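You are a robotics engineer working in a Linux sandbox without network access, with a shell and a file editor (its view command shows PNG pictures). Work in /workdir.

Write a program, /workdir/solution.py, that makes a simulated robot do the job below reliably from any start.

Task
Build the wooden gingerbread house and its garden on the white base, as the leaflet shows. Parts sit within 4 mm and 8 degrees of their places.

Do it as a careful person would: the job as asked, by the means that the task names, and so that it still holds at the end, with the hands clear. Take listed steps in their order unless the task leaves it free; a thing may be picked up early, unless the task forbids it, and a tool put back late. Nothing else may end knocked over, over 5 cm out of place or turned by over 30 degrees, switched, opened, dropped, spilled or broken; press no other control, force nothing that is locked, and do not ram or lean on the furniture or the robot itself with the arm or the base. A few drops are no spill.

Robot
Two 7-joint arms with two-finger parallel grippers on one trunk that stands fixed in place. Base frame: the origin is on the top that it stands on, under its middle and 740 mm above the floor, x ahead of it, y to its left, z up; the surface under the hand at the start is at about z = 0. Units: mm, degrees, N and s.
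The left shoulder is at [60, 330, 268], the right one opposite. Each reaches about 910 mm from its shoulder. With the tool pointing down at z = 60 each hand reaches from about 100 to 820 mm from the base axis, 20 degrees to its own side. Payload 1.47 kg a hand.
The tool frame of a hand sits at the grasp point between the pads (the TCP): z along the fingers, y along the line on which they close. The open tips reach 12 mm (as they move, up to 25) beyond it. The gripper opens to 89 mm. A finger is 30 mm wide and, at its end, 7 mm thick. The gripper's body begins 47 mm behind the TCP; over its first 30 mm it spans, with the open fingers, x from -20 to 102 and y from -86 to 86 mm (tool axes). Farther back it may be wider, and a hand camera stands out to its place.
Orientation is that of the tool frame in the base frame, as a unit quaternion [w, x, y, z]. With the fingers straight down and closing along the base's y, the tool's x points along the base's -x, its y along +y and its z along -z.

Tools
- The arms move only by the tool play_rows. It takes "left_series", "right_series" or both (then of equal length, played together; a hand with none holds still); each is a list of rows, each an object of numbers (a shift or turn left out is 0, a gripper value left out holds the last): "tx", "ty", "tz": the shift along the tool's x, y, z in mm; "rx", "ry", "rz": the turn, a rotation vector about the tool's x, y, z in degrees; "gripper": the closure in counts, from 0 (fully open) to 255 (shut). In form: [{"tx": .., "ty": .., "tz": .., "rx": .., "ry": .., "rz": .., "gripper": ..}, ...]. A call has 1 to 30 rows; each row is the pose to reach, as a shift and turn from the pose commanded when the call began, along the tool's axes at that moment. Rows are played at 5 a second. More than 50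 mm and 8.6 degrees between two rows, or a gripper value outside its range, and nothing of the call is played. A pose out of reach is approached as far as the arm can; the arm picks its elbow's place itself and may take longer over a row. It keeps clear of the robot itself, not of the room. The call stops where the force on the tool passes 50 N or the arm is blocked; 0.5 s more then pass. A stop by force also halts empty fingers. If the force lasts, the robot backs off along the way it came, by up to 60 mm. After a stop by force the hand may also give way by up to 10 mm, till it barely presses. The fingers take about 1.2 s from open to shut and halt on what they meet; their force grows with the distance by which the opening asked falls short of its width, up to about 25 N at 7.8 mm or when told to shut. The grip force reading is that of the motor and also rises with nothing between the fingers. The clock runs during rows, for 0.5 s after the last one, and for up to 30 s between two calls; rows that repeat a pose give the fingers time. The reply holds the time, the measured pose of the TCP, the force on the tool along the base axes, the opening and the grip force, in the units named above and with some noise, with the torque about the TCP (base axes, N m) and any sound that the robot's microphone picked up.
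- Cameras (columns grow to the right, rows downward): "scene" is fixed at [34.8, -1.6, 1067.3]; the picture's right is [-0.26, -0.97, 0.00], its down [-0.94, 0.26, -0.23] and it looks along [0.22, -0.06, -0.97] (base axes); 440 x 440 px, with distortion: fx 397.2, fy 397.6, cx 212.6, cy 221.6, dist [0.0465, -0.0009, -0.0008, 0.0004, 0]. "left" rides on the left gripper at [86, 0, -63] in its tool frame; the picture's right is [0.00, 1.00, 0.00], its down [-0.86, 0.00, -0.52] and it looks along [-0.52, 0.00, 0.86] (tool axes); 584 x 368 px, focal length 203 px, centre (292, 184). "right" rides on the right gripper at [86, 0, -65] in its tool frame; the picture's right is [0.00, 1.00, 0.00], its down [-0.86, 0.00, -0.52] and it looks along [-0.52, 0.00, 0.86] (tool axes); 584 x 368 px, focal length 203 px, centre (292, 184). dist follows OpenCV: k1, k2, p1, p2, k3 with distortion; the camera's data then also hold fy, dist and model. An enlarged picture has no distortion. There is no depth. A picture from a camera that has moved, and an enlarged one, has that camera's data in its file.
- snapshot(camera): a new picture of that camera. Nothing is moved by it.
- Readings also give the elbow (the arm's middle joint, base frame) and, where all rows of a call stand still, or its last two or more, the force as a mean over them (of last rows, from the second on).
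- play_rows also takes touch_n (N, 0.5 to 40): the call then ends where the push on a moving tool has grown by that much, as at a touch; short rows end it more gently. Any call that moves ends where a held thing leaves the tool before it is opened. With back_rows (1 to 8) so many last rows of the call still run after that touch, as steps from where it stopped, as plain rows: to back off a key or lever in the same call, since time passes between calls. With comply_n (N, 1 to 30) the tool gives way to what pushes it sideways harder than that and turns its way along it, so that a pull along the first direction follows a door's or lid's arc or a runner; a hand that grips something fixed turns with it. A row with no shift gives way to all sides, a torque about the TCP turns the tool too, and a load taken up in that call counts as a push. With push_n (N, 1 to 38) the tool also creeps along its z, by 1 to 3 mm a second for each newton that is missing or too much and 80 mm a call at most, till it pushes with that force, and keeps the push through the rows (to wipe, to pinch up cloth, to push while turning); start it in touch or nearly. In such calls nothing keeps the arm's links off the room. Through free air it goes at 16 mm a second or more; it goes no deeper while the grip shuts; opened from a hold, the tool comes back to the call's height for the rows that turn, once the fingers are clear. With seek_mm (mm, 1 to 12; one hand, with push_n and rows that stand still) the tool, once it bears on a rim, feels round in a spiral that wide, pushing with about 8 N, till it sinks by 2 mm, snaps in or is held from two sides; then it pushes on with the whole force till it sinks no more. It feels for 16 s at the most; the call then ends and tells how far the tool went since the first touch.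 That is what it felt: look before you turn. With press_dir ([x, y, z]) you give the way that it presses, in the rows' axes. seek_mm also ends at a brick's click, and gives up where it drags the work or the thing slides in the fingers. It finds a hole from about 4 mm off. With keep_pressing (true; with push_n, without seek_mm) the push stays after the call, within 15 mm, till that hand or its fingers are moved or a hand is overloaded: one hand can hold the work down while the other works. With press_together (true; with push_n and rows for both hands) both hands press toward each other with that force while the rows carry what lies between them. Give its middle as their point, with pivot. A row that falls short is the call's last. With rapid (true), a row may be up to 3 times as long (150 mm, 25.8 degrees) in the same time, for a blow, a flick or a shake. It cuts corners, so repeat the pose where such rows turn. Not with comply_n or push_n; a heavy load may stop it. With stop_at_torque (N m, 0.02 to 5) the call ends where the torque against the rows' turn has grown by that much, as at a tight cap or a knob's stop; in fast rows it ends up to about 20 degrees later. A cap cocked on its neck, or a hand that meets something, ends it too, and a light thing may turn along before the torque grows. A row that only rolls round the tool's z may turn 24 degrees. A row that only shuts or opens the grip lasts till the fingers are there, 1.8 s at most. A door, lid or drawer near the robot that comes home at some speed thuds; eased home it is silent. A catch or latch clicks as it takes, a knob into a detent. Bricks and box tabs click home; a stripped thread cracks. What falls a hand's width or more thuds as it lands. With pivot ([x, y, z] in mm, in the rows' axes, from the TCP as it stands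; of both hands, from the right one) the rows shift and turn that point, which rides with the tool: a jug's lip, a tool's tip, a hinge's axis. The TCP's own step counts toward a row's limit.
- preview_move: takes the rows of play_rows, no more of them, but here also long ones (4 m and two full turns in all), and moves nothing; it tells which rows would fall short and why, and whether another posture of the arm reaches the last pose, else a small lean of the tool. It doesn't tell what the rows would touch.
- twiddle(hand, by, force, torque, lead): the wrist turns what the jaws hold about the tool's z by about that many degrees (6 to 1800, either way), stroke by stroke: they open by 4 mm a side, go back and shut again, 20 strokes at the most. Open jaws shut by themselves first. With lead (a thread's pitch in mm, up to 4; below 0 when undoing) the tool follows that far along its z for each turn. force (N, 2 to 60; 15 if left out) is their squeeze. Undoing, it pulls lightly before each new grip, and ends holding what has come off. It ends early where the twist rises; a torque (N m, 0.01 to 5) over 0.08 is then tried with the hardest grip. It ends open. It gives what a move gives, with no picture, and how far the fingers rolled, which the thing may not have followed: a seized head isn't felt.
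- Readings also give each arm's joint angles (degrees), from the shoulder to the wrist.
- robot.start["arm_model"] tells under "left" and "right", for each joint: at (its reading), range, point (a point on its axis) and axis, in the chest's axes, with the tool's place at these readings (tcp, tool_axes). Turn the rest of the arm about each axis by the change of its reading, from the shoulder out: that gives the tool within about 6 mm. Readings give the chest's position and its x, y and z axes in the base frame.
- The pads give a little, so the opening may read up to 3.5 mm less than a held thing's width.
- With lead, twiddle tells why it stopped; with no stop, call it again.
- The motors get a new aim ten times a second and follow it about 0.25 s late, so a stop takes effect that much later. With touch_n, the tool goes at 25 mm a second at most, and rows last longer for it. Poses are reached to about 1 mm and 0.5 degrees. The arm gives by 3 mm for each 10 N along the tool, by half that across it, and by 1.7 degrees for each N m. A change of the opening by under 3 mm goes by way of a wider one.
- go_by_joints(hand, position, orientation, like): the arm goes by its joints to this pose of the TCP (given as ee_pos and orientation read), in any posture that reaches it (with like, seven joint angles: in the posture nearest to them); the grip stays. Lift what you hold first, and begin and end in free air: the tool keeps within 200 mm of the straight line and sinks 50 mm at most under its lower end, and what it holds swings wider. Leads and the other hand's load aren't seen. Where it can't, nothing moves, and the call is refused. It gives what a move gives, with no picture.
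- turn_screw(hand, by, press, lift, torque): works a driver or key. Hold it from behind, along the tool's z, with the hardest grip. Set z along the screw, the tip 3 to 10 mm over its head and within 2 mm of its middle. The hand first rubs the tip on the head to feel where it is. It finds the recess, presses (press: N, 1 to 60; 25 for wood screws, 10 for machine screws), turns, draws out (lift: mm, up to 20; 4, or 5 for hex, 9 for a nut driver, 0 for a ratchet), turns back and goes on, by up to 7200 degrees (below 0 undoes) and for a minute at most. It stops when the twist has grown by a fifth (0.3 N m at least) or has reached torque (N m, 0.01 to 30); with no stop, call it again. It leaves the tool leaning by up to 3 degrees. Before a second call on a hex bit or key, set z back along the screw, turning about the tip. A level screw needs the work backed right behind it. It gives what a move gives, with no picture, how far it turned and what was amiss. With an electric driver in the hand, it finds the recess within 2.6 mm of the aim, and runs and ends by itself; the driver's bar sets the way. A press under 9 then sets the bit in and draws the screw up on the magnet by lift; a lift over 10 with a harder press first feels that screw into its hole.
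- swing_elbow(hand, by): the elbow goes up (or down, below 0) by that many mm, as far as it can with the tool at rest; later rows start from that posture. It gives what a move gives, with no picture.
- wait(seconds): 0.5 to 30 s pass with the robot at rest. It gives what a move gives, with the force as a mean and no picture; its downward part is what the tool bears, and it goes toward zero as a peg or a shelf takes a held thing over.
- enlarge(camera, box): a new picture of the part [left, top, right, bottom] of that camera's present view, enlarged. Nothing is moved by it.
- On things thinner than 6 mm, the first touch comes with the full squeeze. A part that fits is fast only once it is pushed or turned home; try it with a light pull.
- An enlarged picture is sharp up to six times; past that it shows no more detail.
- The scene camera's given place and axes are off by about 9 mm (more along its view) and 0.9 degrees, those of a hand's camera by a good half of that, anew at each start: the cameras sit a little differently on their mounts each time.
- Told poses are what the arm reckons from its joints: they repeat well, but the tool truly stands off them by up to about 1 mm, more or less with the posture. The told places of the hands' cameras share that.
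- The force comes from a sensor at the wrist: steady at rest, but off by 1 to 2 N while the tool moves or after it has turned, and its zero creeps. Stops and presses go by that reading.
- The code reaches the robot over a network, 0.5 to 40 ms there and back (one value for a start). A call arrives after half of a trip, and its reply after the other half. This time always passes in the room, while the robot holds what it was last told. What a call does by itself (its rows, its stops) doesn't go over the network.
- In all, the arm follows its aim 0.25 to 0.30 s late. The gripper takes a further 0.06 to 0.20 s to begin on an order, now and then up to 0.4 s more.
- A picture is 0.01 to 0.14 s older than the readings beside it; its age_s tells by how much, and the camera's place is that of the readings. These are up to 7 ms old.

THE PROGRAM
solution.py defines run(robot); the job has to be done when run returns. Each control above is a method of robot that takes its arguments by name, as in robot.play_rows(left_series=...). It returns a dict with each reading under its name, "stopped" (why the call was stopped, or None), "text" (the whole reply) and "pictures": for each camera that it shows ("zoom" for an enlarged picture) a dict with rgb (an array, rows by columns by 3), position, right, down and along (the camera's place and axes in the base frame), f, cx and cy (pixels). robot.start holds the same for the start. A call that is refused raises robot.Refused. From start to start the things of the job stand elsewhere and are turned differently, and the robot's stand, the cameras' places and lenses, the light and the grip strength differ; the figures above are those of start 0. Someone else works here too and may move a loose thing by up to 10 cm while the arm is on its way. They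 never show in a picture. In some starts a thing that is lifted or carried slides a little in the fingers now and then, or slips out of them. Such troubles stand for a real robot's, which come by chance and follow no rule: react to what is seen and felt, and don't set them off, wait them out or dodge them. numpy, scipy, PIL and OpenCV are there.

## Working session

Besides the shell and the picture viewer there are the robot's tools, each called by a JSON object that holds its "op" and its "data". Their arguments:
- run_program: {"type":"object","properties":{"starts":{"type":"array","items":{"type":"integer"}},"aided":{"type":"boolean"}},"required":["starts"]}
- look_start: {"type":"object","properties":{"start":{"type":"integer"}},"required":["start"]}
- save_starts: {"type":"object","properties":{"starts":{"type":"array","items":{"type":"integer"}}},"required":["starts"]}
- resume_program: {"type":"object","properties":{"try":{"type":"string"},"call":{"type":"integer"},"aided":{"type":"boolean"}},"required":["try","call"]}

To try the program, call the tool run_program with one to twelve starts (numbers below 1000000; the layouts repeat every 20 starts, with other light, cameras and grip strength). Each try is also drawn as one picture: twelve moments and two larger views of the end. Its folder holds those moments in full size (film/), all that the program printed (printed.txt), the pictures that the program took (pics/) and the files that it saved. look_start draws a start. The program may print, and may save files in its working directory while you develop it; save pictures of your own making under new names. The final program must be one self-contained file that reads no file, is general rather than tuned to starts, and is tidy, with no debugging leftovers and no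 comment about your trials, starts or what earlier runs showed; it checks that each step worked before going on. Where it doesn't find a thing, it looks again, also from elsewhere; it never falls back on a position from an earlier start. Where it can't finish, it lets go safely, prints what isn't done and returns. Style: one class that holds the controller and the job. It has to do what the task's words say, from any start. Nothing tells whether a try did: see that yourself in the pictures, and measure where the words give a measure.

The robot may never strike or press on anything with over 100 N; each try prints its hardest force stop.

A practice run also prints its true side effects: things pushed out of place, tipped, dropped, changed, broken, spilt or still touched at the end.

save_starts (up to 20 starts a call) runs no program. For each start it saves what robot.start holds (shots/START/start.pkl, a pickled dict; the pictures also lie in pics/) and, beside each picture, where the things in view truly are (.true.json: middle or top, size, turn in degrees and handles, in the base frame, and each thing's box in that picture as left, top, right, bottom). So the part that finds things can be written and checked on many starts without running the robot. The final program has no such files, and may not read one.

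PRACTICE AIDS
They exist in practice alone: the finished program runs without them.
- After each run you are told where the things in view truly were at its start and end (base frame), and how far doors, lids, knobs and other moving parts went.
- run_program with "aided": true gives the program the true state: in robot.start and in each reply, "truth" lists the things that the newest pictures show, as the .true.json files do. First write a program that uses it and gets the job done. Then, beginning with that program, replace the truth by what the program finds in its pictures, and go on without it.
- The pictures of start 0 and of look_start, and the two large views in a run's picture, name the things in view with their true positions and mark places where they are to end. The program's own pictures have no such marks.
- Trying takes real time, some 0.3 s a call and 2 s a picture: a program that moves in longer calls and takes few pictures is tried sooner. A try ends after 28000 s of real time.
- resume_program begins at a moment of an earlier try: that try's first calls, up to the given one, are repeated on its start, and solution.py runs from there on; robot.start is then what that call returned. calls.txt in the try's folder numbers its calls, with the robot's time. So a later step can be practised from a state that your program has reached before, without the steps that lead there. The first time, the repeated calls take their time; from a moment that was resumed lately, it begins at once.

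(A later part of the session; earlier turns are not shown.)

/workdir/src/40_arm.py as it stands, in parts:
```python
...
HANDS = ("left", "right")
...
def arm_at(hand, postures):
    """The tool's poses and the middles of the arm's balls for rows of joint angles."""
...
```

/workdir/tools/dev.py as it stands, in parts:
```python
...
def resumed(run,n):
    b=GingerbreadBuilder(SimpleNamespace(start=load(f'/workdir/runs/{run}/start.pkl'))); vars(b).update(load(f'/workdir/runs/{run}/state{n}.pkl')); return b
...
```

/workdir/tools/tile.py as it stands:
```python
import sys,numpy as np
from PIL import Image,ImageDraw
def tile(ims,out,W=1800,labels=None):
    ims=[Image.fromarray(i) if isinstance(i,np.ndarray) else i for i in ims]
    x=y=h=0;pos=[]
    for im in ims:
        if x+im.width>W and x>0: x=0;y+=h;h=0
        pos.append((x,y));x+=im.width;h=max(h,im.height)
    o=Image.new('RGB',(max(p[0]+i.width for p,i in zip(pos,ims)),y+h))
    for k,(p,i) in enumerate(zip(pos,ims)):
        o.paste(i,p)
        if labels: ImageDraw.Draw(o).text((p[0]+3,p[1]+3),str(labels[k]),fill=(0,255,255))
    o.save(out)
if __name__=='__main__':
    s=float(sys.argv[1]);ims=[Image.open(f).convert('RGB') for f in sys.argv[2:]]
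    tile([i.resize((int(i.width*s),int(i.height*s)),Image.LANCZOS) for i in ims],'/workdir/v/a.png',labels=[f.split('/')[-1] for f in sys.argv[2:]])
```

```bash
cd /workdir; sed -n '/^82 /,/^127 /p' runs/032_start92/log.txt | cut -c1-170; sed -n '95,104p' runs/032_start92/calls.txt | cut -c1-330; cat tools/show.py
```

```text
82 135s #15 anyhow chimney 0.75(0.75 0.83) n352 
82 135s NOTE find chimney 0.72 0.75 0.00 [447.28 -520.48 10.85] [-0.00 1.00 -0.00]
82 135s save step
82 135s ===== side wall right 82.88 [0.00 0.00 87.38 180.00 0.00 0.00]
91 154s #16 look side wall 0.92(0.92 0.86) n562 [-0.40 -0.90 -0.24 -0.20 -0.01 0.66]
94 157s #17 look side wall 0.92(0.92 0.86) n738 [0.01 0.05 0.15 -0.07 -0.04 0.01]
99 165s grasp [0.27 -0.03 0.19 0.03 -0.13 0.01] F[-1.1, 0.1, 0.1] M[-0.01, 0.01, -0.04] w8.1
103 169s #18 held side wall 0.71(0.81 0.64) n135 [-0.25 0.04 -0.06 0.10 0.12 -0.20]
103 169s #19 held side wall 0.78(0.87 0.65) n137 [-0.52 0.26 -0.03 0.14 0.20 -0.45]
103 169s #20 held side wall 0.79(0.88 0.66) n137 [-0.51 0.21 -0.03 0.14 0.26 -0.40]
103 169s #21 held side wall 0.72(0.81 0.64) n135 [-0.33 0.05 -3.15 0.10 0.23 -0.20]
103 169s hold [-0.57 0.24 -0.03 0.14 0.26 -0.40]
110 176s #22 held side wall 0.78(0.81 0.74) n189 [-0.31 -0.02 -0.05 0.16 0.10 -0.22]
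110 176s #23 held side wall 0.83(0.86 0.76) n191 [-0.40 0.18 0.01 0.14 0.15 -0.43]
110 176s #24 held side wall 0.83(0.86 0.76) n190 [-0.41 0.17 0.01 0.14 0.16 -0.42]
110 176s #25 held side wall 0.83(0.87 0.75) n191 [0.08 0.04 -2.91 -0.01 -0.09 -0.11]
110 176s hold [-0.44 0.21 0.01 0.14 0.15 -0.43]
111 176s #26 site site 0.81(0.81 0.98) n967 [0.26 -0.33 0.18 -0.07 0.03 -0.01]
111 176s save hover
113 182s lower [0.28 0.43 -0.34 0.06 -0.20 -0.08] F[-0.3, 0.2, 0.3] M[-0.07, -0.06, -0.01] w8.1
119 188s #27 site site 0.88(0.88 0.98) n830 [-0.25 -0.22 -0.25 -0.02 0.02 0.01]
119 188s #28 look side wall 0.92(0.92 0.80) n354 [-0.13 0.38 -0.79 -0.05 0.04 -0.03]
119 188s placed side wall [-0.17 0.34 -0.79 -0.05 0.04 -0.03]
119 188s save step
119 188s ===== side wall left 91.24 [0.00 0.00 87.38 180.00 0.00 0.00]
126 198s #29 look side wall 0.25(0.25 0.78) n561 [4.35 -11.30 1.75 -2.41 0.76 -0.31]
126 198s FAIL the side wall isn't where it was
126 198s save fail
126 198s save step
133 202s #30 anyhow side wall 0.77(0.77 0.85) n130 
139 213s #31 anyhow side wall 0.84(0.84 0.90) n499 
139 213s NOTE find side wall 0.77 0.84 0.00 [272.12 269.24 53.57] [-0.00 0.16 0.99]
139 213s ===== side wall right 32.01 [0.00 0.00 87.38 180.00 0.00 0.00]
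147 230s #32 look side wall 0.93(0.93 0.83) n563 [-0.11 -0.10 0.68 0.04 -0.00 0.62]
150 232s #33 look side wall 0.92(0.92 0.83) n740 [0.02 -0.04 0.09 0.02 -0.04 0.02]
155 240s grasp [0.16 0.45 -0.23 0.20 -0.05 0.36] F[-0.4, -0.3, 0.1] M[0.03, 0.02, -0.11] w8.1
159 244s #34 held side wall 0.71(0.84 0.59) n136 [-0.03 0.59 0.08 0.17 0.11 -0.01]
159 244s #35 held side wall 0.66(0.79 0.59) n137 [-0.53 0.70 0.75 0.21 -0.16 -0.14]
159 244s #36 held side wall 0.66(0.78 0.60) n137 [-0.66 0.65 0.90 0.23 -0.30 -0.10]
159 244s #37 held side wall 0.70(0.84 0.59) n136 [-0.17 0.58 -2.64 0.16 0.04 -0.00]
159 244s hold [-0.05 0.63 0.08 0.17 0.11 -0.01]
165 251s #38 held side wall 0.46(0.51 0.68) n188 [-0.04 0.26 0.03 0.02 0.15 0.11]
165 251s #39 held side wall 0.85(0.87 0.78) n193 [0.14 0.65 5.82 0.09 0.55 -0.16]
165 251s #40 held side wall 0.85(0.87 0.78) n193 [0.12 0.61 5.83 0.09 0.58 -0.12]
165 251s #41 held side wall 0.85(0.87 0.78) n193 [0.10 0.06 2.81 -0.05 0.46 -0.15]
165 251s hold [0.03 0.67 5.82 0.09 0.55 -0.16]
166 251s #42 site site 0.84(0.84 0.87) n681 [0.31 1.38 0.26 -0.03 -0.03 0.02]
166 251s save hover
168 255s lower [0.50 0.27 10.20 -0.04 -0.21 -0.16] F[-0.1, -0.2, -0.4] M[-0.02, 0.01, 0.0] w8.1
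169 258s lower [0.30 0.26 -0.30 -0.04 -0.33 -0.16] F[-0.1, 0.0, 0.7] M[-0.02, -0.02, -0.01] w8.1
175 264s #43 site site 0.90(0.90 0.86) n1404 [-0.37 -0.30 -0.26 -0.05 -0.04 -0.04]
175 264s #44 look side wall 0.92(0.92 0.83) n360 [-0.32 0.11 -0.48 0.06 -0.10 -0.17]
175 264s placed side wall [-0.25 0.16 -0.48 0.06 -0.10 -0.17]
175 264s save step
175 264s ===== gable wall left 35.67 [0.00 0.00 119.38 180.00 0.00 0.00]
182 273s #45 look gable wall 0.13(0.15 0.58) n664 [-0.05 -10.71 -1.83 -2.07 2.24 -0.30]
182 273s FAIL the gable wall isn't where it was
182 273s save fail
182 273s save step
189 277s #46 anyhow gable wall 0.59(0.59 0.92) n513 
195 288s #47 anyhow gable wall 0.71(0.71 0.92) n634 
195 288s NOTE find gable wall 0.59 0.71 0.00 [479.09 268.88 71.88] [-0.00 0.16 0.99]
195 288s ===== gable wall left 36.33 [0.00 0.00 119.38 180.00 0.00 0.00]
202 300s #48 look gable wall 0.82(0.82 0.85) n641 [0.19 0.17 -0.10 -0.14 -0.24 -0.06]
205 302s #49 look gable wall 0.84(0.84 0.87) n837 [-0.02 -0.03 0.06 -0.01 0.02 0.02]
210 310s grasp [-0.09 0.38 0.32 0.01 0.05 0.15] F[-0.5, -0.2, 0.0] M[0.03, -0.03, -0.02] w8.1
214 314s #50 held gable wall 0.80(0.83 0.74) n137 [-0.12 0.26 0.02 0.13 -0.12 0.12]
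214 314s #51 held gable wall 0.87(0.88 0.79) n137 [-0.32 0.52 0.32 0.09 -0.07 -0.19]
214 314s #52 held gable wall 0.84(0.87 0.76) n136 [-0.32 0.39 0.31 0.12 -0.09 -0.02]
214 314s #53 held gable wall 0.80(0.83 0.75) n138 [-0.19 0.24 -2.78 0.13 -0.13 0.15]
214 314s hold [-0.31 0.54 0.32 0.09 -0.07 -0.18]
221 324s #54 held gable wall 0.90(0.90 0.87) n198 [-0.21 0.17 0.08 0.13 -0.07 0.14]
221 324s #55 held gable wall 0.89(0.89 0.88) n198 [-0.36 0.21 0.40 0.18 -0.01 0.14]
221 324s #56 held gable wall 0.89(0.89 0.88) n198 [-0.36 0.18 0.41 0.17 -0.01 0.16]
221 324s #57 held gable wall 0.85(0.85 0.89) n198 [-0.04 -0.10 -2.93 0.03 0.07 0.05]
221 324s hold [-0.20 0.20 0.08 0.13 -0.07 0.14]
222 324s #58 site site 0.92(0.92 0.88) n1573 [-0.74 -0.21 -0.26 0.04 -0.11 -0.69]
222 324s save hover
225 334s lower [-0.26 0.17 0.36 -0.03 0.15 -0.16] F[0.0, -0.3, 0.6] M[0.11, 0.02, 0.0] w8.1
231 340s #59 site site 0.93(0.93 0.84) n1470 [-0.01 -0.16 0.27 -0.12 0.03 0.00]
231 340s #60 look gable wall 0.90(0.90 0.94) n364 [-0.25 0.11 -0.08 0.13 0.16 -0.09]
231 340s placed gable wall [-0.42 0.25 -0.08 0.13 0.16 -0.09]
231 340s save step
231 340s ===== gable wall left 42.55 [0.00 0.00 119.38 180.00 0.00 0.00]
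238 350s #61 look gable wall 0.11(0.13 0.61) n646 [-2.01 11.98 1.31 0.28 -0.72 -0.20]
238 350s FAIL the gable wall isn't where it was
238 350s save fail
238 350s save step
245 354s #62 anyhow gable wall 0.58(0.59 0.79) n562 
251 365s #63 anyhow gable wall 0.82(0.82 0.97) n511 
251 365s NOTE find gable wall 0.58 0.82 0.00 [411.25 268.56 71.90] [0.00 -0.16 0.99]
251 365s ===== gable wall left 46.73 [0.00 0.00 119.38 180.00 0.00 0.00]
258 377s #64 look gable wall 0.95(0.95 0.92) n570 [-0.01 0.02 0.18 0.14 0.00 0.10]
261 379s #65 look gable wall 0.95(0.95 0.93) n759 [-0.01 0.06 -0.12 -0.02 0.04 0.01]
266 388s grasp [0.05 0.05 0.46 -0.02 0.03 0.00] F[-0.6, 0.0, 0.2] M[0.02, -0.09, -0.01] w8.1
270 391s #66 held gable wall 0.84(0.88 0.74) n138 [-0.03 -0.12 0.10 0.13 -0.04 0.09]
270 391s #67 held gable wall 0.83(0.88 0.73) n138 [-0.27 -0.16 0.51 0.15 -0.04 0.15]
270 391s #68 held gable wall 0.83(0.88 0.73) n138 [-0.27 -0.15 0.51 0.15 -0.05 0.13]
270 391s #69 held gable wall 0.84(0.88 0.73) n138 [-0.19 -0.11 -2.56 0.12 -0.06 0.09]
270 391s hold [-0.02 -0.09 0.10 0.13 -0.04 0.09]
276 401s #70 held gable wall 0.93(0.93 0.90) n198 [0.02 -0.09 0.13 -0.04 0.04 0.17]
276 401s #71 held gable wall 0.93(0.93 0.89) n198 [-0.06 -0.14 0.33 -0.04 0.07 0.21]
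276 401s #72 held gable wall 0.93(0.93 0.89) n198 [-0.07 -0.13 0.33 -0.04 0.07 0.20]
276 401s #73 held gable wall 0.93(0.93 0.89) n198 [-0.05 -0.02 -2.75 -0.13 0.11 0.14]
276 401s hold [-0.09 -0.14 0.33 -0.04 0.07 0.20]
277 401s #74 site site 0.91(0.91 0.87) n2036 [0.45 0.08 -0.02 0.16 -0.09 0.01]
277 401s save hover
280 412s lower [0.26 -0.22 -0.26 -0.30 0.14 -0.23] F[0.4, -0.6, 0.5] M[0.07, 0.05, 0.0] w8.1
286 418s #75 site site 0.92(0.92 0.85) n1955 [-0.38 0.38 -0.10 0.10 0.16 0.04]
286 418s #76 look gable wall 0.92(0.92 0.95) n367 [0.26 -0.07 -0.29 -0.21 0.07 -0.11]
286 418s placed gable wall [0.18 -0.31 -0.29 -0.21 0.07 -0.11]
286 418s save step
286 418s ===== door left 134.70 [-0.00 17.71 56.71 119.27 119.27 -15.70]
293 428s #77 look door 0.15(0.20 0.45) n243 [5.05 6.24 -2.26 -0.55 0.58 0.46]
293 428s FAIL the door isn't where it was
293 428s save fail
293 428s save step
300 430s #78 anyhow door 0.87(0.87 0.85) n140 
306 441s #79 anyhow door 0.71(0.84 0.59) n175 
306 441s NOTE find door 0.87 0.71 0.00 [269.76 132.86 40.79] [-0.00 0.14 0.99]
306 441s ===== door right 128.75 [-0.00 -17.95 51.22 -116.40 -116.40 -20.53]
314 457s #80 look door 0.81(0.81 0.86) n160 [0.67 0.22 0.57 0.25 -0.71 0.98]
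317 459s #81 look door 0.78(0.78 0.86) n237 [-0.09 -0.04 0.24 0.03 -0.14 0.03]
322 467s grasp [0.22 0.21 0.01 0.01 0.19 0.19] F[0.0, 0.1, 0.2] M[-0.02, 0.01, 0.0] w34.1
326 471s #82 held door 0.61(0.78 0.51) n127 [0.05 0.53 0.17 0.06 -0.46 0.16]
326 471s #83 held door 0.68(0.86 0.52) n126 [-0.70 0.37 1.19 0.20 -0.25 0.21]
326 471s #84 held door 0.68(0.86 0.53) n126 [-0.71 0.36 1.18 0.21 -0.31 0.23]
326 471s #85 held door 0.63(0.81 0.51) n128 [-0.14 0.51 -2.56 0.06 -0.60 0.14]
326 471s hold [-0.88 0.39 1.00 0.16 -0.31 0.27]
333 479s #86 held door 0.00(0.00 0.00) n0 [0.00 -0.00 0.00 -0.00 -0.00 -0.00]
333 479s #87 held door 0.00(0.00 0.00) n0 [0.00 -0.00 0.00 -0.00 -0.00 -0.00]
333 479s #88 held door 0.00(0.00 0.00) n0 [0.00 -0.00 0.00 -0.00 -0.00 -0.00]
333 479s #89 held door 0.00(0.00 0.00) n0 [0.00 0.00 0.00 -0.00 0.00 0.00]
333 479s hold [-0.88 0.39 1.00 0.16 -0.31 0.27]
334 479s #90 site site 0.88(0.88 0.95) n107 [0.69 -0.34 0.41 -0.08 -0.05 0.52]
334 479s save hover
336 484s lower [-0.02 -0.22 -1.61 -0.08 0.02 -0.15] F[-0.4, -0.3, 0.8] M[-0.01, 0.02, -0.01] w34.1
342 490s #91 site site 0.81(0.82 0.78) n998 [-0.29 0.04 -0.14 -0.01 -0.07 0.18]
342 490s #92 look door 0.00(0.00 0.00) n0 [-0.00 -0.00 -0.00 0.00 -0.00 0.00]
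342 490s placed door [0.00 0.00 0.00 0.00 0.00 0.00]
342 490s NOTE doubt door 0.00 [0.00 0.00]
351 498s #93 site site 0.76(0.79 0.74) n3634 [-0.10 0.13 0.28 -0.02 0.17 -0.06]
351 498s #94 look door 0.63(0.65 0.75) n162 [-0.00 -0.14 -0.84 -0.54 1.00 -1.53]
351 498s placed door [-0.56 -0.43 -0.84 -0.54 1.00 -1.53]
351 498s save step
351 498s ===== roof panel left 66.29 [-0.00 0.00 34.00 127.28 127.28 0.00]
359 514s #95 look roof panel 0.96(0.96 0.89) n1061 [-1.20 1.69 1.37 -0.19 -0.07 -0.37]
362 517s #96 look roof panel 0.94(0.94 0.88) n1595 [0.11 -0.01 0.25 0.05 -0.15 -0.01]
367 525s grasp [0.11 0.28 -0.20 0.32 -0.02 -0.23] F[-0.5, -0.1, -0.2] M[0.0, -0.06, 0.0] w19.2
371 529s #97 held roof panel 0.95(0.95 0.83) n377 [-0.27 0.13 0.04 0.08 -0.04 -0.05]
371 529s #98 held roof panel 0.95(0.95 0.83) n378 [-0.30 0.16 0.08 0.13 -0.04 -0.05]
371 529s #99 held roof panel 0.95(0.95 0.83) n377 [-0.30 0.14 0.09 0.12 -0.05 -0.05]
371 529s #100 held roof panel 0.95(0.95 0.83) n377 [-0.29 0.14 -2.91 0.09 -0.06 -0.05]
371 529s hold [-0.26 0.15 0.03 0.08 -0.04 -0.05]
377 537s #101 held roof panel 0.94(0.94 0.82) n428 [-0.46 0.20 0.23 0.16 -0.04 -0.03]
377 537s #102 held roof panel 0.93(0.93 0.82) n428 [-0.51 0.20 0.34 0.21 -0.04 -0.03]
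377 537s #103 held roof panel 0.93(0.93 0.82) n428 [-0.51 0.19 0.35 0.20 -0.04 -0.03]
377 537s #104 held roof panel 0.93(0.93 0.82) n428 [-0.24 0.08 -2.69 0.11 -0.00 0.02]
377 537s hold [-0.45 0.23 0.23 0.16 -0.04 -0.03]
378 537s #105 site site 0.75(0.75 0.87) n1204 [0.62 -0.16 -0.88 -0.00 -0.17 -0.71]
378 537s save hover
380 543s lower [0.69 0.33 -0.40 0.16 0.11 0.05] F[0.6, 0.4, 0.2] M[-0.02, 0.07, -0.07] w19.2
386 549s #106 site site 0.78(0.78 0.82) n1037 [0.45 -0.13 0.43 -0.06 0.00 -0.13]
386 549s #107 look roof panel 0.97(0.97 0.86) n982 [-0.34 0.00 -0.21 0.45 0.17 0.03]
386 549s placed roof panel [-0.38 0.10 -0.21 0.45 0.17 0.03]
386 549s save step
386 549s ===== roof panel left 70.28 [-5.17 -2.98 35.28 -168.77 -45.22 -22.22]
394 560s #108 look roof panel 0.97(0.97 0.89) n1007 [0.12 0.86 0.28 -0.60 -0.26 -0.50]
397 562s #109 look roof panel 0.97(0.97 0.89) n1473 [0.01 -0.07 -0.04 0.11 -0.09 0.03]
402 570s grasp [0.03 0.01 0.52 -0.11 0.01 0.05] F[0.0, 0.0, -0.2] M[-0.01, -0.02, 0.01] w18.9
406 573s #110 held roof panel 0.94(0.94 0.83) n409 [-0.12 0.12 0.18 0.13 0.06 -0.21]
406 573s #111 held roof panel 0.94(0.94 0.84) n410 [-0.17 0.13 0.25 0.15 0.10 -0.21]
406 573s #112 held roof panel 0.94(0.94 0.84) n410 [-0.17 0.13 0.25 0.15 0.11 -0.21]
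406 573s #113 held roof panel 0.94(0.94 0.84) n409 [-0.16 0.12 -2.75 0.13 0.09 -0.21]
406 573s hold [-0.18 0.15 0.14 0.18 0.06 -0.17]
411 578s #114 held roof panel 0.93(0.93 0.85) n472 [-0.15 0.11 -0.01 0.19 0.22 -0.03]
411 578s #115 held roof panel 0.93(0.93 0.85) n473 [-0.19 0.14 -0.02 0.21 0.30 -0.01]
411 578s #116 held roof panel 0.94(0.94 0.85) n473 [-0.20 0.14 -0.03 0.21 0.33 -0.01]
411 578s #117 held roof panel 0.93(0.93 0.85) n473 [-0.01 0.04 -3.10 0.01 0.25 0.08]
411 578s hold [-0.19 0.15 0.04 0.17 0.22 -0.10]
412 578s #118 site site 0.86(0.86 0.96) n842 [-0.67 0.32 0.10 0.12 0.07 0.16]
412 578s save hover
414 585s lower [-0.20 0.13 -0.54 -0.07 -0.26 -0.11] F[-0.1, -0.4, 0.0] M[0.02, -0.05, -0.01] w18.9
420 591s #119 site site 0.89(0.89 0.95) n811 [-0.37 0.53 -0.27 -0.07 -0.12 -0.01]
420 591s #120 look roof panel 0.97(0.97 0.92) n808 [0.45 -0.08 -0.09 0.28 0.21 0.03]
420 591s placed roof panel [0.40 -0.02 -0.09 0.28 0.21 0.03]
420 591s save step
420 591s ===== ridge right 145.41 [-0.00 10.91 48.89 110.40 110.40 -29.58]
428 603s #121 look ridge 0.86(0.86 0.99) n451 [-1.94 -6.20 4.33 -0.02 1.35 0.39]
431 605s #122 look ridge 0.89(0.89 0.99) n695 [-0.09 0.03 0.19 -0.00 -0.01 0.01]
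436 613s grasp [0.51 -0.84 -2.62 0.11 0.06 -0.10] F[0.1, -1.4, 6.5] M[-0.02, -0.02, 0.04] w8.5
440 617s #123 held ridge 0.49(0.49 0.86) n140 [-0.07 -0.65 -0.08 0.24 0.13 -0.56]
440 617s #124 held ridge 0.86(0.86 0.88) n142 [1.95 -0.79 0.28 0.17 -0.84 -1.23]
440 617s #125 held ridge 0.87(0.87 0.89) n142 [2.42 -0.77 -0.32 0.28 -1.77 -1.14]
440 617s #126 held ridge 0.50(0.50 0.88) n143 [0.07 -0.78 -1.77 0.29 -0.93 -0.42]
440 617s hold [2.00 -0.89 -0.73 -0.47 -0.84 -1.15]
447 626s #127 held ridge 0.48(0.48 0.91) n169 [-0.01 -0.78 0.12 0.24 0.03 -0.57]
447 626s #128 held ridge 0.80(0.80 0.94) n181 [2.22 -0.88 0.33 0.13 -0.58 -0.97]
447 626s #129 held ridge 0.85(0.85 0.94) n179 [2.29 -0.74 -0.08 0.10 -1.26 -1.14]
447 626s #130 held ridge 0.87(0.87 0.94) n179 [0.23 0.09 -3.22 -0.14 -0.33 -0.08]
447 626s hold [2.16 -0.82 -1.01 -0.63 -1.17 -1.15]
448 626s #131 site site 0.72(0.77 0.73) n2222 [-0.43 -0.34 0.15 0.04 0.27 0.42]
448 626s save hover
450 633s lower [0.12 -0.11 0.45 -0.07 -0.15 0.01] F[0.0, -0.4, 0.6] M[0.02, 0.06, 0.04] w8.1
456 639s #132 site site 0.76(0.80 0.73) n2017 [-0.15 -0.26 0.09 -0.06 0.18 0.05]
456 639s #133 look ridge 0.88(0.88 1.00) n488 [0.13 0.42 0.68 0.14 -0.03 0.10]
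456 639s placed ridge [0.14 0.47 0.68 0.14 -0.03 0.10]
456 639s save step
456 639s ===== chimney right 179.98 [20.15 0.00 29.90 173.87 0.00 -46.59]
464 651s #134 look chimney 0.83(0.83 0.86) n332 [0.06 0.05 -0.20 -0.44 -0.09 -0.30]
467 653s #135 look chimney 0.84(0.84 0.81) n467 [-0.06 -0.03 -0.08 0.13 0.02 0.06]
472 661s grasp [-0.09 -0.48 0.10 -0.16 0.07 0.29] F[0.1, 0.1, 0.5] M[0.02, 0.01, -0.01] w22.0
476 664s #136 held chimney 0.68(0.79 0.62) n83 [-0.29 0.01 0.13 0.00 -0.02 0.03]
476 664s #137 held chimney 0.79(0.92 0.61) n83 [0.10 -0.05 2.26 0.01 1.63 -0.02]
476 664s #138 held chimney 0.80(0.92 0.62) n84 [-0.04 0.00 2.53 0.00 3.39 0.06]
476 664s #139 held chimney 0.80(0.93 0.62) n84 [-0.04 -0.02 -0.76 0.01 1.87 0.01]
476 664s hold [-2.24 -0.05 1.23 0.02 1.63 -0.00]
482 674s #140 held chimney 0.77(0.77 0.81) n108 [-0.19 0.02 -0.28 -0.05 0.03 0.00]
482 674s #141 held chimney 0.83(0.83 0.81) n108 [-0.54 0.06 -0.23 -0.07 0.07 0.00]
482 674s #142 held chimney 0.85(0.85 0.80) n109 [-1.85 -0.09 -0.25 -0.12 3.34 -0.00]
482 674s #143 held chimney 0.82(0.82 0.81) n109 [0.06 -0.05 -3.27 -0.10 1.44 0.01]
482 674s hold [-0.60 0.04 0.08 -0.06 0.07 0.04]
483 674s #144 site site 0.54(0.66 0.56) n697 [0.31 -0.52 0.60 -0.29 -0.33 0.05]
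483 674s #145 look ridge 0.71(0.72 0.77) n278 [0.41 0.33 -0.18 0.01 -0.06 0.04]
483 674s save hover
485 680s lower [-0.40 -0.23 -0.04 0.04 0.02 -0.07] F[-0.1, 0.0, 1.1] M[-0.07, 0.02, -0.01] w22.0
491 685s #146 site site 0.59(0.71 0.58) n715 [0.35 0.44 0.20 -0.03 -0.29 0.11]
491 685s #147 look chimney 0.99(0.99 0.88) n126 [-0.72 0.16 -0.62 -0.09 -0.43 0.35]
491 685s placed chimney [-0.60 0.14 -0.62 -0.09 -0.43 0.35]
491 685s save step
491 685s ===== tree base left 33.43 [0.00 0.00 67.38 180.00 0.00 0.00]
499 696s #148 look tree base 0.09(0.15 0.25) n242 [2.28 -2.38 -1.81 -0.04 1.51 0.35]
499 696s FAIL the tree base isn't where it was
499 696s save fail
499 696s save step
506 700s #149 anyhow tree base 0.74(0.79 0.72) n265 
512 711s #150 anyhow tree base 0.82(0.82 0.93) n300 
512 711s NOTE find tree base 0.74 0.82 0.00 [406.65 132.21 43.94] [0.00 0.15 0.99]
512 711s ===== tree base left 66.41 [0.00 0.00 72.78 180.00 0.00 0.00]
519 722s #151 look tree base 0.88(0.88 0.88) n245 [-0.11 0.38 -1.13 0.27 0.21 0.22]
522 724s #152 look tree base 0.88(0.88 0.89) n323 [-0.01 -0.06 0.03 -0.07 -0.00 0.10]
527 732s grasp [-0.19 -0.06 0.10 -0.08 -0.00 -0.21] F[-0.3, 0.1, 0.5] M[-0.01, -0.01, -0.01] w8.1
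531 736s #153 held tree base 0.73(0.75 0.78) n50 [-0.09 -0.08 -0.05 0.03 0.00 -0.03]
531 736s #154 held tree base 0.89(0.90 0.79) n48 [-1.05 -0.07 0.74 0.04 -0.21 -0.02]
531 736s #155 held tree base 0.88(0.89 0.79) n48 [-0.89 -0.07 0.61 0.04 -0.42 -0.03]
531 736s #156 held tree base 0.85(0.86 0.79) n50 [-0.32 -0.06 -2.93 0.04 -0.69 -0.03]
531 736s hold [-1.00 -0.07 0.73 0.04 -0.21 -0.02]
540 749s #157 held tree base 0.93(0.93 0.91) n76 [-0.44 -0.09 -0.13 -0.05 -0.28 0.00]
540 749s #158 held tree base 0.94(0.94 0.91) n74 [-0.93 -0.13 0.42 -0.09 0.02 0.03]
540 749s #159 held tree base 0.94(0.94 0.92) n74 [-1.18 -0.11 0.72 -0.08 0.21 0.02]
540 749s #160 held tree base 0.94(0.94 0.92) n74 [-0.06 -0.03 -3.12 -0.09 0.33 0.03]
540 749s hold [-1.11 -0.11 0.62 -0.05 0.11 0.01]
541 749s #161 site site 0.93(0.93 0.99) n459 [-0.58 0.30 -1.79 0.22 0.24 -0.62]
541 749s save hover
543 755s lower [-0.19 -0.17 -0.29 -0.21 0.10 0.08] F[0.3, 0.1, 0.8] M[0.03, 0.04, 0.0] w8.1
549 760s #162 site site 0.90(0.90 0.90) n642 [0.19 -0.32 0.18 -0.04 0.10 0.10]
549 760s #163 look tree base 0.98(0.98 0.99) n160 [-0.46 -0.34 -1.26 0.22 -0.41 0.09]
549 760s placed tree base [-0.22 -0.22 -1.26 0.22 -0.41 0.09]
549 760s save step
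549 760s ===== tree top left 43.67 [0.00 0.00 82.88 180.00 0.00 0.00]
557 772s #164 look tree top 0.05(0.09 0.20) n216 [-3.92 3.74 -1.95 1.98 -0.01 -0.44]
557 772s FAIL the tree top isn't where it was
557 772s save fail
557 772s save step
564 777s #165 anyhow tree top 0.75(0.75 0.84) n219 
570 787s #166 anyhow tree top 0.76(0.76 0.89) n263 
570 787s NOTE find tree top 0.75 0.76 0.00 [475.49 132.51 50.47] [-0.01 -0.16 0.99]
570 787s ===== tree top left 46.60 [0.00 0.00 82.88 180.00 0.00 0.00]
577 799s #167 look tree top 0.78(0.81 0.74) n219 [-0.46 0.20 -0.15 0.39 0.35 -0.67]
580 801s #168 look tree top 0.78(0.81 0.75) n288 [-0.01 0.01 0.00 -0.00 -0.01 0.07]
585 809s grasp [0.42 -0.05 -0.11 -0.22 0.01 -0.26] F[-0.4, 0.1, -0.1] M[0.03, -0.05, 0.18] w8.1
589 813s #169 held tree top 0.64(0.76 0.60) n48 [-0.24 -0.02 -0.09 0.01 -0.23 -0.00]
589 813s #170 held tree top 0.67(0.79 0.60) n48 [-0.56 -0.02 -0.03 0.01 -0.07 -0.00]
589 813s #171 held tree top 0.67(0.79 0.60) n48 [-0.40 -0.02 -0.16 0.01 -0.19 -0.00]
589 813s #172 held tree top 0.67(0.79 0.60) n48 [-0.10 -0.02 -3.40 0.01 -0.34 -0.00]
589 813s hold [-0.54 -0.02 -0.03 0.01 -0.07 -0.00]
596 821s #173 held tree top 0.92(0.92 0.95) n72 [-0.23 -0.01 -0.06 0.01 -0.31 -0.00]
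596 821s #174 held tree top 0.92(0.92 0.97) n72 [-1.35 -0.01 3.08 -0.08 -0.39 0.03]
596 821s #175 held tree top 0.92(0.92 0.97) n74 [0.09 -0.02 1.82 -0.08 -1.31 0.03]
596 821s #176 held tree top 0.92(0.92 0.97) n72 [-0.12 0.02 -0.42 -0.07 -0.73 0.02]
596 821s hold [-0.17 -0.01 -0.06 0.01 -0.31 -0.00]
597 821s #177 site site 0.70(0.70 0.91) n1740 [0.73 -0.10 1.85 0.55 0.79 -0.23]
597 821s save hover
600 831s lower [-0.02 -0.30 -0.77 -0.18 0.22 0.02] F[0.1, 0.2, 0.6] M[-0.03, 0.04, 0.01] w8.1
606 836s #178 site site 0.70(0.70 0.90) n1204 [0.14 -0.03 -0.29 -0.15 -0.05 0.03]
606 836s #179 look tree top 0.97(0.97 0.92) n148 [-0.03 0.34 -0.56 -0.69 0.22 0.14]
606 836s placed tree top [-0.19 -0.15 -0.56 -0.69 0.22 0.14]
606 836s save step
606 836s ===== candy post right 106.95 [7.78 0.00 61.98 173.87 0.00 -46.59]
613 848s #180 look candy post 0.75(0.75 0.81) n353 [0.60 0.18 1.44 0.05 -0.19 0.28]
616 850s #181 look candy post 0.72(0.72 0.79) n531 [-0.08 -0.07 -0.08 0.07 0.01 0.06]
621 859s grasp [-0.09 -0.19 -0.15 0.10 -0.14 -0.07] F[0.1, -0.2, 0.0] M[0.03, 0.02, -0.01] w21.6
625 862s #182 held candy post 0.67(0.72 0.71) n164 [-0.05 0.06 0.19 -0.10 -0.09 -0.00]
625 862s #183 held candy post 0.66(0.70 0.71) n164 [-0.49 0.05 0.39 -0.12 -0.05 -0.00]
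625 862s #184 held candy post 0.65(0.70 0.71) n164 [-0.47 0.05 0.38 -0.12 -0.10 -0.00]
625 862s #185 held candy post 0.66(0.71 0.71) n164 [-0.16 0.06 -2.70 -0.10 -0.29 -0.00]
625 862s hold [0.07 0.04 0.19 -0.09 -0.09 0.05]
634 877s #186 held candy post 0.88(0.88 0.87) n226 [-0.02 0.03 0.18 -0.07 -0.06 0.00]
634 877s #187 held candy post 0.88(0.88 0.87) n226 [-0.21 0.03 0.29 -0.07 -0.12 0.00]
634 877s #188 held candy post 0.88(0.88 0.87) n226 [-0.16 0.03 0.29 -0.07 -0.21 0.00]
634 877s #189 held candy post 0.88(0.88 0.87) n226 [-0.07 -0.05 -2.91 0.00 -0.14 0.00]
634 877s hold [0.08 0.02 0.16 -0.06 -0.06 0.03]
635 877s #190 site site 0.78(0.78 0.86) n762 [-0.46 0.63 -0.33 -0.23 -0.84 0.78]
635 877s save hover
637 883s lower [0.33 -0.14 0.12 0.15 0.17 -0.05] F[-0.1, -0.3, 0.5] M[-0.03, 0.03, -0.01] w21.6
643 888s #191 site site 0.72(0.72 0.82) n1065 [-0.29 -0.04 -0.06 -0.05 -0.03 0.01]
643 888s #192 look candy post 0.79(0.79 0.88) n312 [0.71 -0.02 0.36 0.34 0.62 -0.05]
643 888s placed candy post [0.39 0.15 0.36 0.34 0.62 -0.05]
643 888s save step
643 888s ===== candy post left 64.11 [4.03 0.00 63.54 178.46 0.00 -23.49]
653 906s #193 look candy post 0.78(0.78 0.95) n323 [2.61 3.05 4.23 -0.32 0.14 0.13]
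656 909s #194 look candy post 0.78(0.78 0.95) n497 [0.02 -0.03 0.16 0.01 0.01 0.06]
661 917s grasp [-0.33 0.42 0.26 0.01 0.19 -0.31] F[-0.1, 0.0, 0.4] M[0.0, -0.03, 0.01] w21.6
665 920s #195 held candy post 0.76(0.76 0.87) n164 [-0.12 0.19 -0.30 0.08 0.17 -0.00]
665 920s #196 held candy post 0.78(0.78 0.86) n165 [0.80 0.25 -1.03 0.17 0.06 -0.00]
665 920s #197 held candy post 0.79(0.79 0.87) n165 [0.73 0.24 -1.01 0.16 0.16 -0.00]
665 920s #198 held candy post 0.79(0.79 0.88) n164 [0.17 0.19 -3.75 0.07 0.56 -0.00]
665 920s hold [0.41 0.28 -1.17 0.16 0.16 -0.04]
670 927s #199 held candy post 0.74(0.74 0.90) n254 [-0.12 0.24 -0.21 0.13 0.24 -0.00]
670 927s #200 held candy post 0.76(0.76 0.90) n255 [0.94 0.32 -1.12 0.26 0.18 -0.00]
670 927s #201 held candy post 0.76(0.76 0.90) n255 [0.86 0.30 -1.07 0.23 0.25 -0.00]
670 927s #202 held candy post 0.75(0.75 0.90) n256 [0.05 0.10 -3.00 0.13 0.11 -0.00]
670 927s hold [0.59 0.37 -1.32 0.25 0.18 -0.07]
671 927s #203 site site 0.96(0.96 1.00) n489 [0.53 -0.56 -0.51 -0.04 0.19 -0.72]
671 927s save hover
673 931s lower [0.38 0.39 10.18 0.17 -0.05 -0.11] F[-0.1, 0.1, 0.0] M[0.0, 0.03, 0.0] w21.6
674 934s lower [0.40 0.17 0.57 0.03 -0.13 -0.09] F[-0.5, 0.1, 0.8] M[0.1, 0.0, 0.02] w21.6
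680 941s #204 site site 0.85(0.85 0.99) n1122 [0.38 -0.05 0.34 0.13 -0.10 -0.10]
680 941s #205 look candy post 0.80(0.80 0.93) n314 [0.16 0.22 0.30 -0.23 0.67 -0.07]
680 941s placed candy post [-0.19 0.10 0.30 -0.23 0.67 -0.07]
680 941s save step
680 941s ===== figure left 36.60 [0.00 0.00 80.38 180.00 0.00 0.00]
688 951s #206 look figure 0.11(0.14 0.48) n273 [-3.21 4.70 1.76 -0.43 0.24 0.18]
688 951s FAIL the figure isn't where it was
688 951s save fail
688 951s save step
695 955s #207 anyhow figure 0.72(0.72 0.87) n196 
701 966s #208 anyhow figure 0.86(0.86 0.96) n243 
701 966s NOTE find figure 0.72 0.86 0.00 [339.47 132.27 50.85] [0.00 -0.16 0.99]
701 966s ===== figure left 31.99 [0.00 0.00 80.38 180.00 0.00 0.00]
708 977s #209 look figure 0.94(0.94 0.94) n218 [0.27 0.17 -0.56 -0.01 0.18 -0.01]
711 979s #210 look figure 0.93(0.93 0.94) n293 [-0.01 -0.01 0.03 0.01 0.01 -0.01]
716 988s grasp [-0.36 -0.08 0.12 0.05 0.05 -0.04] F[0.1, -0.5, -0.1] M[0.04, 0.02, 0.0] w8.1
720 991s #211 held figure 0.90(0.90 0.94) n60 [-0.24 -0.21 -0.05 -0.01 -0.24 -0.07]
720 991s #212 held figure 0.90(0.90 0.95) n58 [-0.84 -0.28 0.54 -0.06 0.05 -0.05]
720 991s #213 held figure 0.95(0.95 0.97) n58 [-2.06 -0.22 1.65 0.00 0.76 -0.06]
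720 991s #214 held figure 0.90(0.90 0.95) n60 [-0.22 -0.21 -3.06 -0.01 -0.34 -0.07]
720 991s hold [-0.19 -0.21 -0.05 -0.01 -0.24 -0.07]
728 1000s #215 held figure 0.93(0.93 0.94) n100 [-0.13 -0.13 -0.00 0.11 -0.19 -0.03]
728 1000s #216 held figure 0.95(0.95 0.95) n100 [-0.43 -0.13 0.33 0.11 -0.06 -0.02]
728 1000s #217 held figure 0.95(0.95 0.95) n100 [-0.42 -0.12 0.32 0.11 -0.07 -0.03]
728 1000s #218 held figure 0.93(0.93 0.95) n100 [-0.08 0.06 -2.72 0.08 0.11 0.02]
728 1000s hold [-0.42 -0.11 0.33 0.11 -0.06 -0.02]
729 1000s #219 site site 0.93(0.93 0.99) n260 [-0.17 0.07 -0.37 -0.03 0.01 0.07]
729 1000s save hover
731 1005s lower [0.19 0.52 -0.11 0.10 -0.14 -0.16] F[-0.3, 0.2, 0.9] M[0.06, 0.0, 0.0] w8.1
737 1012s #220 site site 0.75(0.75 0.96) n1320 [0.23 0.30 -0.04 0.03 0.04 -0.06]
737 1012s #221 look figure 0.93(0.93 0.89) n156 [-0.24 0.02 -0.02 -0.03 -0.02 0.02]
737 1012s placed figure [-0.23 0.00 -0.02 -0.03 -0.02 0.02]
745 1024s #222 site site 0.58(0.61 0.73) n3083 [0.40 -1.15 0.16 0.63 -0.01 0.58]
745 1024s #223 look figure 0.67(0.74 0.68) n267 [0.28 0.86 0.27 -0.77 0.43 -1.02]
745 1024s placed figure [-0.03 0.33 0.27 -0.77 0.43 -1.02]
745 1024s #224 site site 0.58(0.62 0.73) n3027 [0.00 -0.01 -0.07 0.10 -0.00 -0.01]
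745 1024s #225 look tree top 0.75(0.81 0.70) n272 [0.92 0.05 -1.20 0.50 0.90 -1.01]
745 1024s placed tree top [0.28 0.41 -1.19 0.50 0.90 -1.01]
745 1024s #226 site site 0.54(0.58 0.70) n2718 [-0.06 0.28 0.07 -0.08 -0.02 0.25]
745 1024s #227 look roof panel 0.89(0.90 0.78) n633 [1.00 -0.74 -0.12 0.00 0.44 -1.15]
745 1024s placed roof panel [0.91 -0.74 -0.11 0.00 0.44 -1.15]
745 1024s #228 site site 0.59(0.60 0.77) n2734 [0.11 0.06 0.07 0.06 0.05 -0.11]
745 1024s #229 look roof panel 0.74(0.86 0.61) n623 [-0.80 -0.66 -0.18 -0.79 -0.32 -0.26]
745 1024s placed roof panel [-0.73 -0.84 -0.18 -0.79 -0.32 -0.26]
745 1024s #230 site site 0.55(0.61 0.68) n2985 [-0.15 -0.15 0.15 0.01 -0.02 0.06]
745 1024s #231 look ridge 0.53(0.53 0.84) n345 [0.03 0.10 -0.36 -0.63 -0.61 -0.69]
745 1024s placed ridge [0.23 -0.09 -0.36 -0.63 -0.61 -0.69]
745 1024s NOTE doubt ridge 0.53 [0.38 1.12]
753 1036s #232 site site 0.53(0.59 0.68) n6013 [0.21 -0.09 0.37 -0.07 -0.04 0.08]
753 1036s #233 look ridge 0.71(0.77 0.69) n676 [0.23 -9.69 -0.82 -0.37 -0.17 -0.71]
753 1036s placed ridge [0.28 -9.81 -0.82 -0.37 -0.17 -0.71]
753 1036s NOTE doubt ridge 0.71 [9.73 0.82]
760 1041s #234 anyhow ridge 0.67(0.67 0.91) n264 
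766 1050s #235 anyhow ridge 0.70(0.70 0.97) n107 
766 1050s NOTE find ridge 0.67 0.70 0.00 [441.80 -113.66 8.04] [0.99 0.00 0.12]
766 1050s FAIL the ridge doesn't sit right
766 1050s save fail
766 1050s save step
766 1050s FAIL the ridge can't be taken as it lies
766 1050s save fail
766 1050s save step
773 1076s #236 anyhow ridge 0.62(0.62 0.95) n335 
779 1086s #237 anyhow ridge 0.70(0.70 0.98) n107 
779 1086s NOTE find ridge 0.62 0.70 0.00 [442.00 -116.37 8.76] [-0.99 -0.00 0.11]
779 1086s FAIL the ridge can't be taken as it lies
779 1086s save fail
779 1086s save step
786 1103s #238 anyhow ridge 0.67(0.67 0.93) n274 
792 1112s #239 anyhow ridge 0.57(0.57 0.95) n196 
792 1112s NOTE find ridge 0.67 0.57 0.00 [374.59 -164.22 14.61] [0.46 0.00 -0.89]
798 1127s #240 anyhow ridge 0.42(0.42 0.99) n324 
798 1127s NOTE find ridge 0.43 0.42 0.00 [283.31 -200.78 10.94] [-0.92 -0.03 -0.40]
805 1134s #241 anyhow ridge 0.62(0.63 0.77) n265 
812 1148s #242 anyhow ridge 0.77(0.92 0.58) n84 
812 1148s NOTE find ridge 0.62 0.77 0.00 [444.07 -9.13 -0.48] [0.98 -0.01 0.19]
812 1148s FAIL the ridge can't be taken as it lies
812 1148s save fail
812 1148s save step
819 1166s #243 anyhow ridge 0.63(0.63 0.93) n280 
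825 1175s #244 anyhow ridge 0.71(0.71 0.98) n107 
825 1175s NOTE find ridge 0.63 0.71 0.00 [441.70 -115.51 8.16] [-0.99 -0.00 0.13]
825 1175s FAIL the ridge can't be taken as it lies
825 1175s save fail
825 1175s save step
832 1195s #245 anyhow ridge 0.69(0.69 0.99) n271 
838 1204s #246 anyhow ridge 0.52(0.52 0.98) n311 
838 1204s NOTE find ridge 0.69 0.52 0.00 [396.21 -167.17 30.15] [0.24 -0.01 0.97]
844 1220s #247 anyhow ridge 0.47(0.47 0.98) n301 
844 1220s NOTE find ridge 0.44 0.47 0.00 [302.50 -200.48 11.06] [0.92 0.01 -0.40]
851 1228s #248 anyhow ridge 0.65(0.65 0.96) n140 
857 1240s #249 anyhow ridge 0.41(0.41 0.93) n267 
857 1240s NOTE find ridge 0.65 0.41 0.00 [291.12 47.42 38.25] [0.95 0.31 0.01]
864 1260s #250 anyhow ridge 0.35(0.35 0.99) n129 
864 1260s NOTE find ridge 0.40 0.35 0.00 [51.88 -298.58 49.90] [0.22 -0.24 -0.95]
871 1265s #251 anyhow ridge 0.64(0.64 0.93) n316 
877 1276s #252 anyhow ridge 0.77(0.77 0.99) n98 
877 1276s NOTE find ridge 0.64 0.77 0.00 [544.62 -147.01 -13.20] [1.00 -0.02 0.08]
877 1276s FAIL the ridge can't be taken as it lies
877 1276s save fail
880 1294s end, real 2353 s
95 158.1 s play_rows
96 159.7 s play_rows
97 162.8 s play_rows
98 164.4 s play_rows
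99 165.4 s wait
100 166.9 s play_rows
101 167.9 s play_rows
102 168.9 s wait
103 168.9 s enlarge
104 171.3 s go_by_joints
exec(open('/workdir/tools/dev.py').read())
# show.py size run n n [run n ..]  (n or n:k for view k)
size=int(sys.argv[1]); ims=[]; lab=[]
for a in sys.argv[2:]:
    if 'start' in a: run=a; continue
    n=int(a.split(':')[0]); k=record(run,n)
    for v in ([k.views[int(a.split(':')[1])]] if ':' in a else k.views[-2:]): ims.append(overlay(v,[moved(k.shape,k.pose)],k.others,size=size,crop=False)); lab.append(f'{run[-2:]} {n} {k.tag} {k.name}')
tile(ims,'/workdir/v/a.png',labels=lab)
```

```bash
cd /workdir; sed -n '104,109p;120,126p' runs/032_start92/calls.txt | tr '\n' ';'; cat > /tmp/t.py <<'E'
exec(open('/workdir/tools/dev.py').read())
for run,n0,n1,n2 in (('032_start92',82,111,126),('032_start96',70,None,113),('032_start90',127,None,169),('032_start89',146,None,189)):
    a=resumed(run,n0); c=resumed(run,n2); print(run)
    for h in HANDS:
        for q in c.trail[h][len(a.trail[h])-1:]: print('  ',h,q.round(),arm_at(h,q)[0][0,:3,3].round(),arm_at(h,q)[0][0,:3,0].round(1))
E
python3 /tmp/t.py; ls runs/032_start92/film
```

```text
104 171.3 s go_by_joints;105 172.4 s go_by_joints;106 173.8 s go_by_joints;107 175.3 s play_rows;108 176.3 s wait;109 176.3 s enlarge;120 190.1 s play_rows;121 192.9 s go_by_joints;122 193.9 s wait;123 193.9 s enlarge;124 197.2 s go_by_joints;125 198.2 s wait;126 198.2 s enlarge;032_start92
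   left [ 10. -15.   0. 118.   0.  77. 136.] [456. 260. 316.] [-0.6  0.8  0. ]
   left [ 10. -35.   0. 118.   0.  25. 136.] [517. 249. 653.] [-0.1  0.7 -0.7]
   left [  1. -61.  15. 169.  14.  72. 169.] [252. 273. 173.] [-1.   0.3 -0. ]
   left [  1. -61.  15. 169.  14.  72.  94.] [252. 273. 173.] [0. 1. 0.]
   right [-27.   0.  -0. 134.   0.  46. -50.] [ 444. -522.  129.] [0.9 0.4 0. ]
   right [ 34.   1.  15. 105. -22.  82. -69.] [422. -43. 299.] [-0.5  0.8 -0.4]
   right [ 68.  41.  -2.  68.   1.  71. -99.] [320. 273. 173.] [-1.   0.3 -0. ]
   right [ 68.  41.  -2.  68.   1.  71. -24.] [320. 273. 173.] [ 0.  1. -0.]
   right [61. 31. -2. 88. -0. 62. -8.] [368. 195. 151.] [ 0.4  0.9 -0. ]
   right [55. 16. -2. 99. -0. 65.  8.] [396. 108. 211.] [0.7 0.7 0. ]
   right [ 42.  -6.  -4. 132.  -1.  54.  40.] [388. -69. 179.] [ 1. -0.  0.]
032_start96
   left [ 10. -15.   0. 118.   0.  77. 119.] [456. 260. 316.] [-0.3  0.9  0. ]
   left [-47. -47.  -1. 163.   9.  76. 111.] [214. 442. 170.] [-0.9  0.3 -0.1]
   left [-47. -47.  -1. 163.   9.  76.  36.] [214. 442. 170.] [ 0.1  1.  -0.3]
   left [-28. -38.   5. 162.  11.  68.  36.] [269. 386. 151.] [ 0.4  0.9 -0.2]
   left [-12. -34.   8. 138.  10.  87.  36.] [320. 309. 270.] [ 0.7  0.7 -0.2]
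   left [ 18.  -9.  23. 134.  14.  68.  30.] [302.  66. 178.] [ 1.  -0.1 -0.3]
   left [  8. -19.  16. 138.   9.  71.  20.] [347. 171. 206.] [ 1.   0.  -0.2]
   left [-23. -48.   1. 164.   1.  63. -11.] [280. 415. 173.] [1.  0.2 0. ]
   left [-23. -48.   1. 164.   1.  63.  64.] [280. 415. 173.] [0.1 1.  0. ]
   right [-14. -36.   0. 156.   0.  60. -50.] [ 332. -396.  186.] [ 0.8  0.6 -0. ]
032_start90
   left [ 96.  -2. -14. 126.  -2.  71.  -4.] [120. -44. 176.] [ 0.1 -1.  -0.3]
   left [  5. -10.   5. 132.   1.  58.  -5.] [461. 262. 205.] [ 1.  -0.2  0. ]
   left [  5. -10.   5. 132.   1.  58. -80.] [461. 262. 205.] [ 0. -1. -0.]
   left [ 15. -15.   8. 137.   5.  56. -46.] [416. 171. 202.] [ 0.4 -0.9  0. ]
   left [ 19. -41.  40. 133.  25.  82.  50.] [162.  19. 287.] [1.  0.1 0. ]
   left [ -1. -24.  12. 144.   6.  60.  23.] [393. 260. 205.] [ 1.   0.3 -0. ]
   left [ -1. -24.  12. 144.   6.  60.  98.] [393. 260. 205.] [-0.  1.  0.]
   right [ 10. -15.   0. 118.   0.  77. -31.] [ 456. -260.  316.] [ 0.8  0.7 -0. ]
032_start89
   left [ 21. -22.  -1. 147.  -1.  55.  20.] [379. 216. 179.] [ 1. -0. -0.]
   left [-20. -21.  -1. 142.  -0.  59.  -5.] [391. 456. 205.] [ 1.   0.3 -0. ]
   left [-20. -21.  -1. 142.  -0.  59.  70.] [391. 456. 205.] [-0.  1. -0.]
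   left [-14. -32.  -0. 151.  -0.  61.  54.] [354. 404. 201.] [0.4 0.9 0. ]
   left [ -6. -18.  -3. 139.  -1.  59.  36.] [423. 391. 202.] [ 0.7  0.7 -0. ]
   left [ 27. -15.  -3. 123.  -1.  73. -66.] [425. 170. 286.] [-0. -1.  0.]
   left [-24.  -8.   7. 130.   1.  58. -33.] [459. 456. 205.] [ 1.  -0.3  0. ]
   left [ -24.   -8.    7.  130.    1.   58. -108.] [459. 456. 205.] [ 0. -1. -0.]
   right [  4. -63.   0. 173.   0.  70. -50.] [ 245. -316.  156.] [0.6 0.8 0. ]
00_0s.png
01_48s.png
02_123s.png
03_158s.png
04_220s.png
05_309s.png
06_436s.png
07_598s.png
08_829s.png
09_971s.png
10_1139s.png
11_1294s.png
```

```bash
cd /workdir; cat > tools/lg.sh <<'E'
#!/bin/bash
# lg.sh run from to : log lines between two call numbers, without the in-hand hypotheses
awk -v a=$2 -v b=$3 '$1>=a && $1<=b && $4!="held" && $3!="save"' /workdir/runs/$1/log.txt | cut -c1-${4:-150}
E
chmod +x tools/lg.sh; tools/lg.sh 032_start81 175 300 | grep -v "look\|hold"; python3 - <<'E'
import sys; sys.path.insert(0,'/workdir/tools')
from tile import tile
import glob,numpy as np
from PIL import Image
print([f.split('/')[-1] for f in sorted(glob.glob('/workdir/runs/032_start81/film/*'))])
E
```

```text
184 271s #53 site site 0.93(0.93 0.84) n1632 [0.75 0.99 -0.22 0.15 -0.12 0.31]
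187 281s lower [0.27 -0.24 -0.11 0.12 -0.02 -0.00] F[-0.4, -0.2, 0.5] M[0.04, 0.0, 0.0] w8.1
193 287s #54 site site 0.93(0.93 0.83) n1495 [-0.23 -0.60 -0.29 0.05 0.10 0.04]
193 287s placed gable wall [0.48 -0.07 -0.22 -0.06 -0.16 0.24]
193 287s ===== gable wall right 42.11 [0.00 0.00 119.38 180.00 0.00 0.00]
210 311s grasp [0.47 0.21 -0.04 -0.19 -0.17 0.01] F[-0.1, 0.1, 0.1] M[-0.01, -0.05, -0.01] w8.1
221 322s #66 site site 0.84(0.84 0.82) n2080 [-0.59 0.09 0.11 0.02 0.21 -0.25]
224 332s lower [0.55 -0.21 0.41 -0.26 -0.11 -0.13] F[0.2, -0.4, 0.2] M[-0.05, 0.02, 0.03] w8.1
230 338s #67 site site 0.82(0.82 0.82) n1993 [-0.08 0.66 -0.18 -0.03 -0.02 -0.25]
230 338s placed gable wall [0.80 0.66 0.32 0.51 -0.21 -0.20]
230 338s ===== door left 121.88 [-0.00 17.71 56.71 119.27 119.27 -15.70]
246 361s grasp [0.55 -0.19 -0.24 -0.22 0.10 -0.06] F[0.3, -0.2, 0.3] M[0.03, 0.04, -0.01] w33.9
260 375s #79 site site 0.92(0.92 0.99) n459 [0.53 -0.12 0.82 -0.07 -0.26 0.44]
262 379s lower [-0.33 -0.54 9.84 -0.30 0.03 -0.07] F[0.1, 0.5, 0.1] M[0.02, 0.02, 0.0] w33.9
263 380s lower [-0.43 -0.18 9.28 -0.14 0.03 -0.07] F[0.1, 0.1, 0.1] M[-0.02, 0.02, 0.0] w33.9
268 386s lower [0.57 0.36 10.14 -0.30 0.03 -0.07] F[-0.1, 0.4, 0.8] M[0.02, -0.04, -0.02] w33.9
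269 387s lower [0.61 0.34 9.85 0.28 -0.22 -0.13] F[0.5, 0.4, 1.0] M[0.02, 0.01, 0.0] w33.9
274 393s lower [-0.55 0.21 9.86 -0.05 -0.01 0.34] F[-0.7, 0.2, 0.5] M[0.05, 0.0, 0.02] w33.9
275 396s lower [-0.54 -0.19 -1.14 -0.05 -0.01 0.34] F[-0.2, 0.6, 1.2] M[-0.05, 0.0, -0.03] w33.9
281 401s #84 site site 0.63(0.63 0.79) n718 [-0.20 0.05 -0.34 -0.06 -0.02 0.08]
281 401s placed door [-0.37 0.16 -0.58 1.04 -0.14 -0.46]
281 401s ===== roof panel left 71.81 [-5.97 0.00 35.28 178.46 -0.00 23.49]
296 423s grasp [0.31 0.28 0.33 0.23 -0.10 0.18] F[0.1, 0.0, -0.2] M[-0.01, -0.02, 0.0] w19.3
['00_0s.png', '01_30s.png', '02_56s.png', '03_130s.png', '04_165s.png', '05_212s.png', '06_265s.png', '07_330s.png', '08_411s.png', '09_550s.png', '10_701s.png', '11_869s.png']
```

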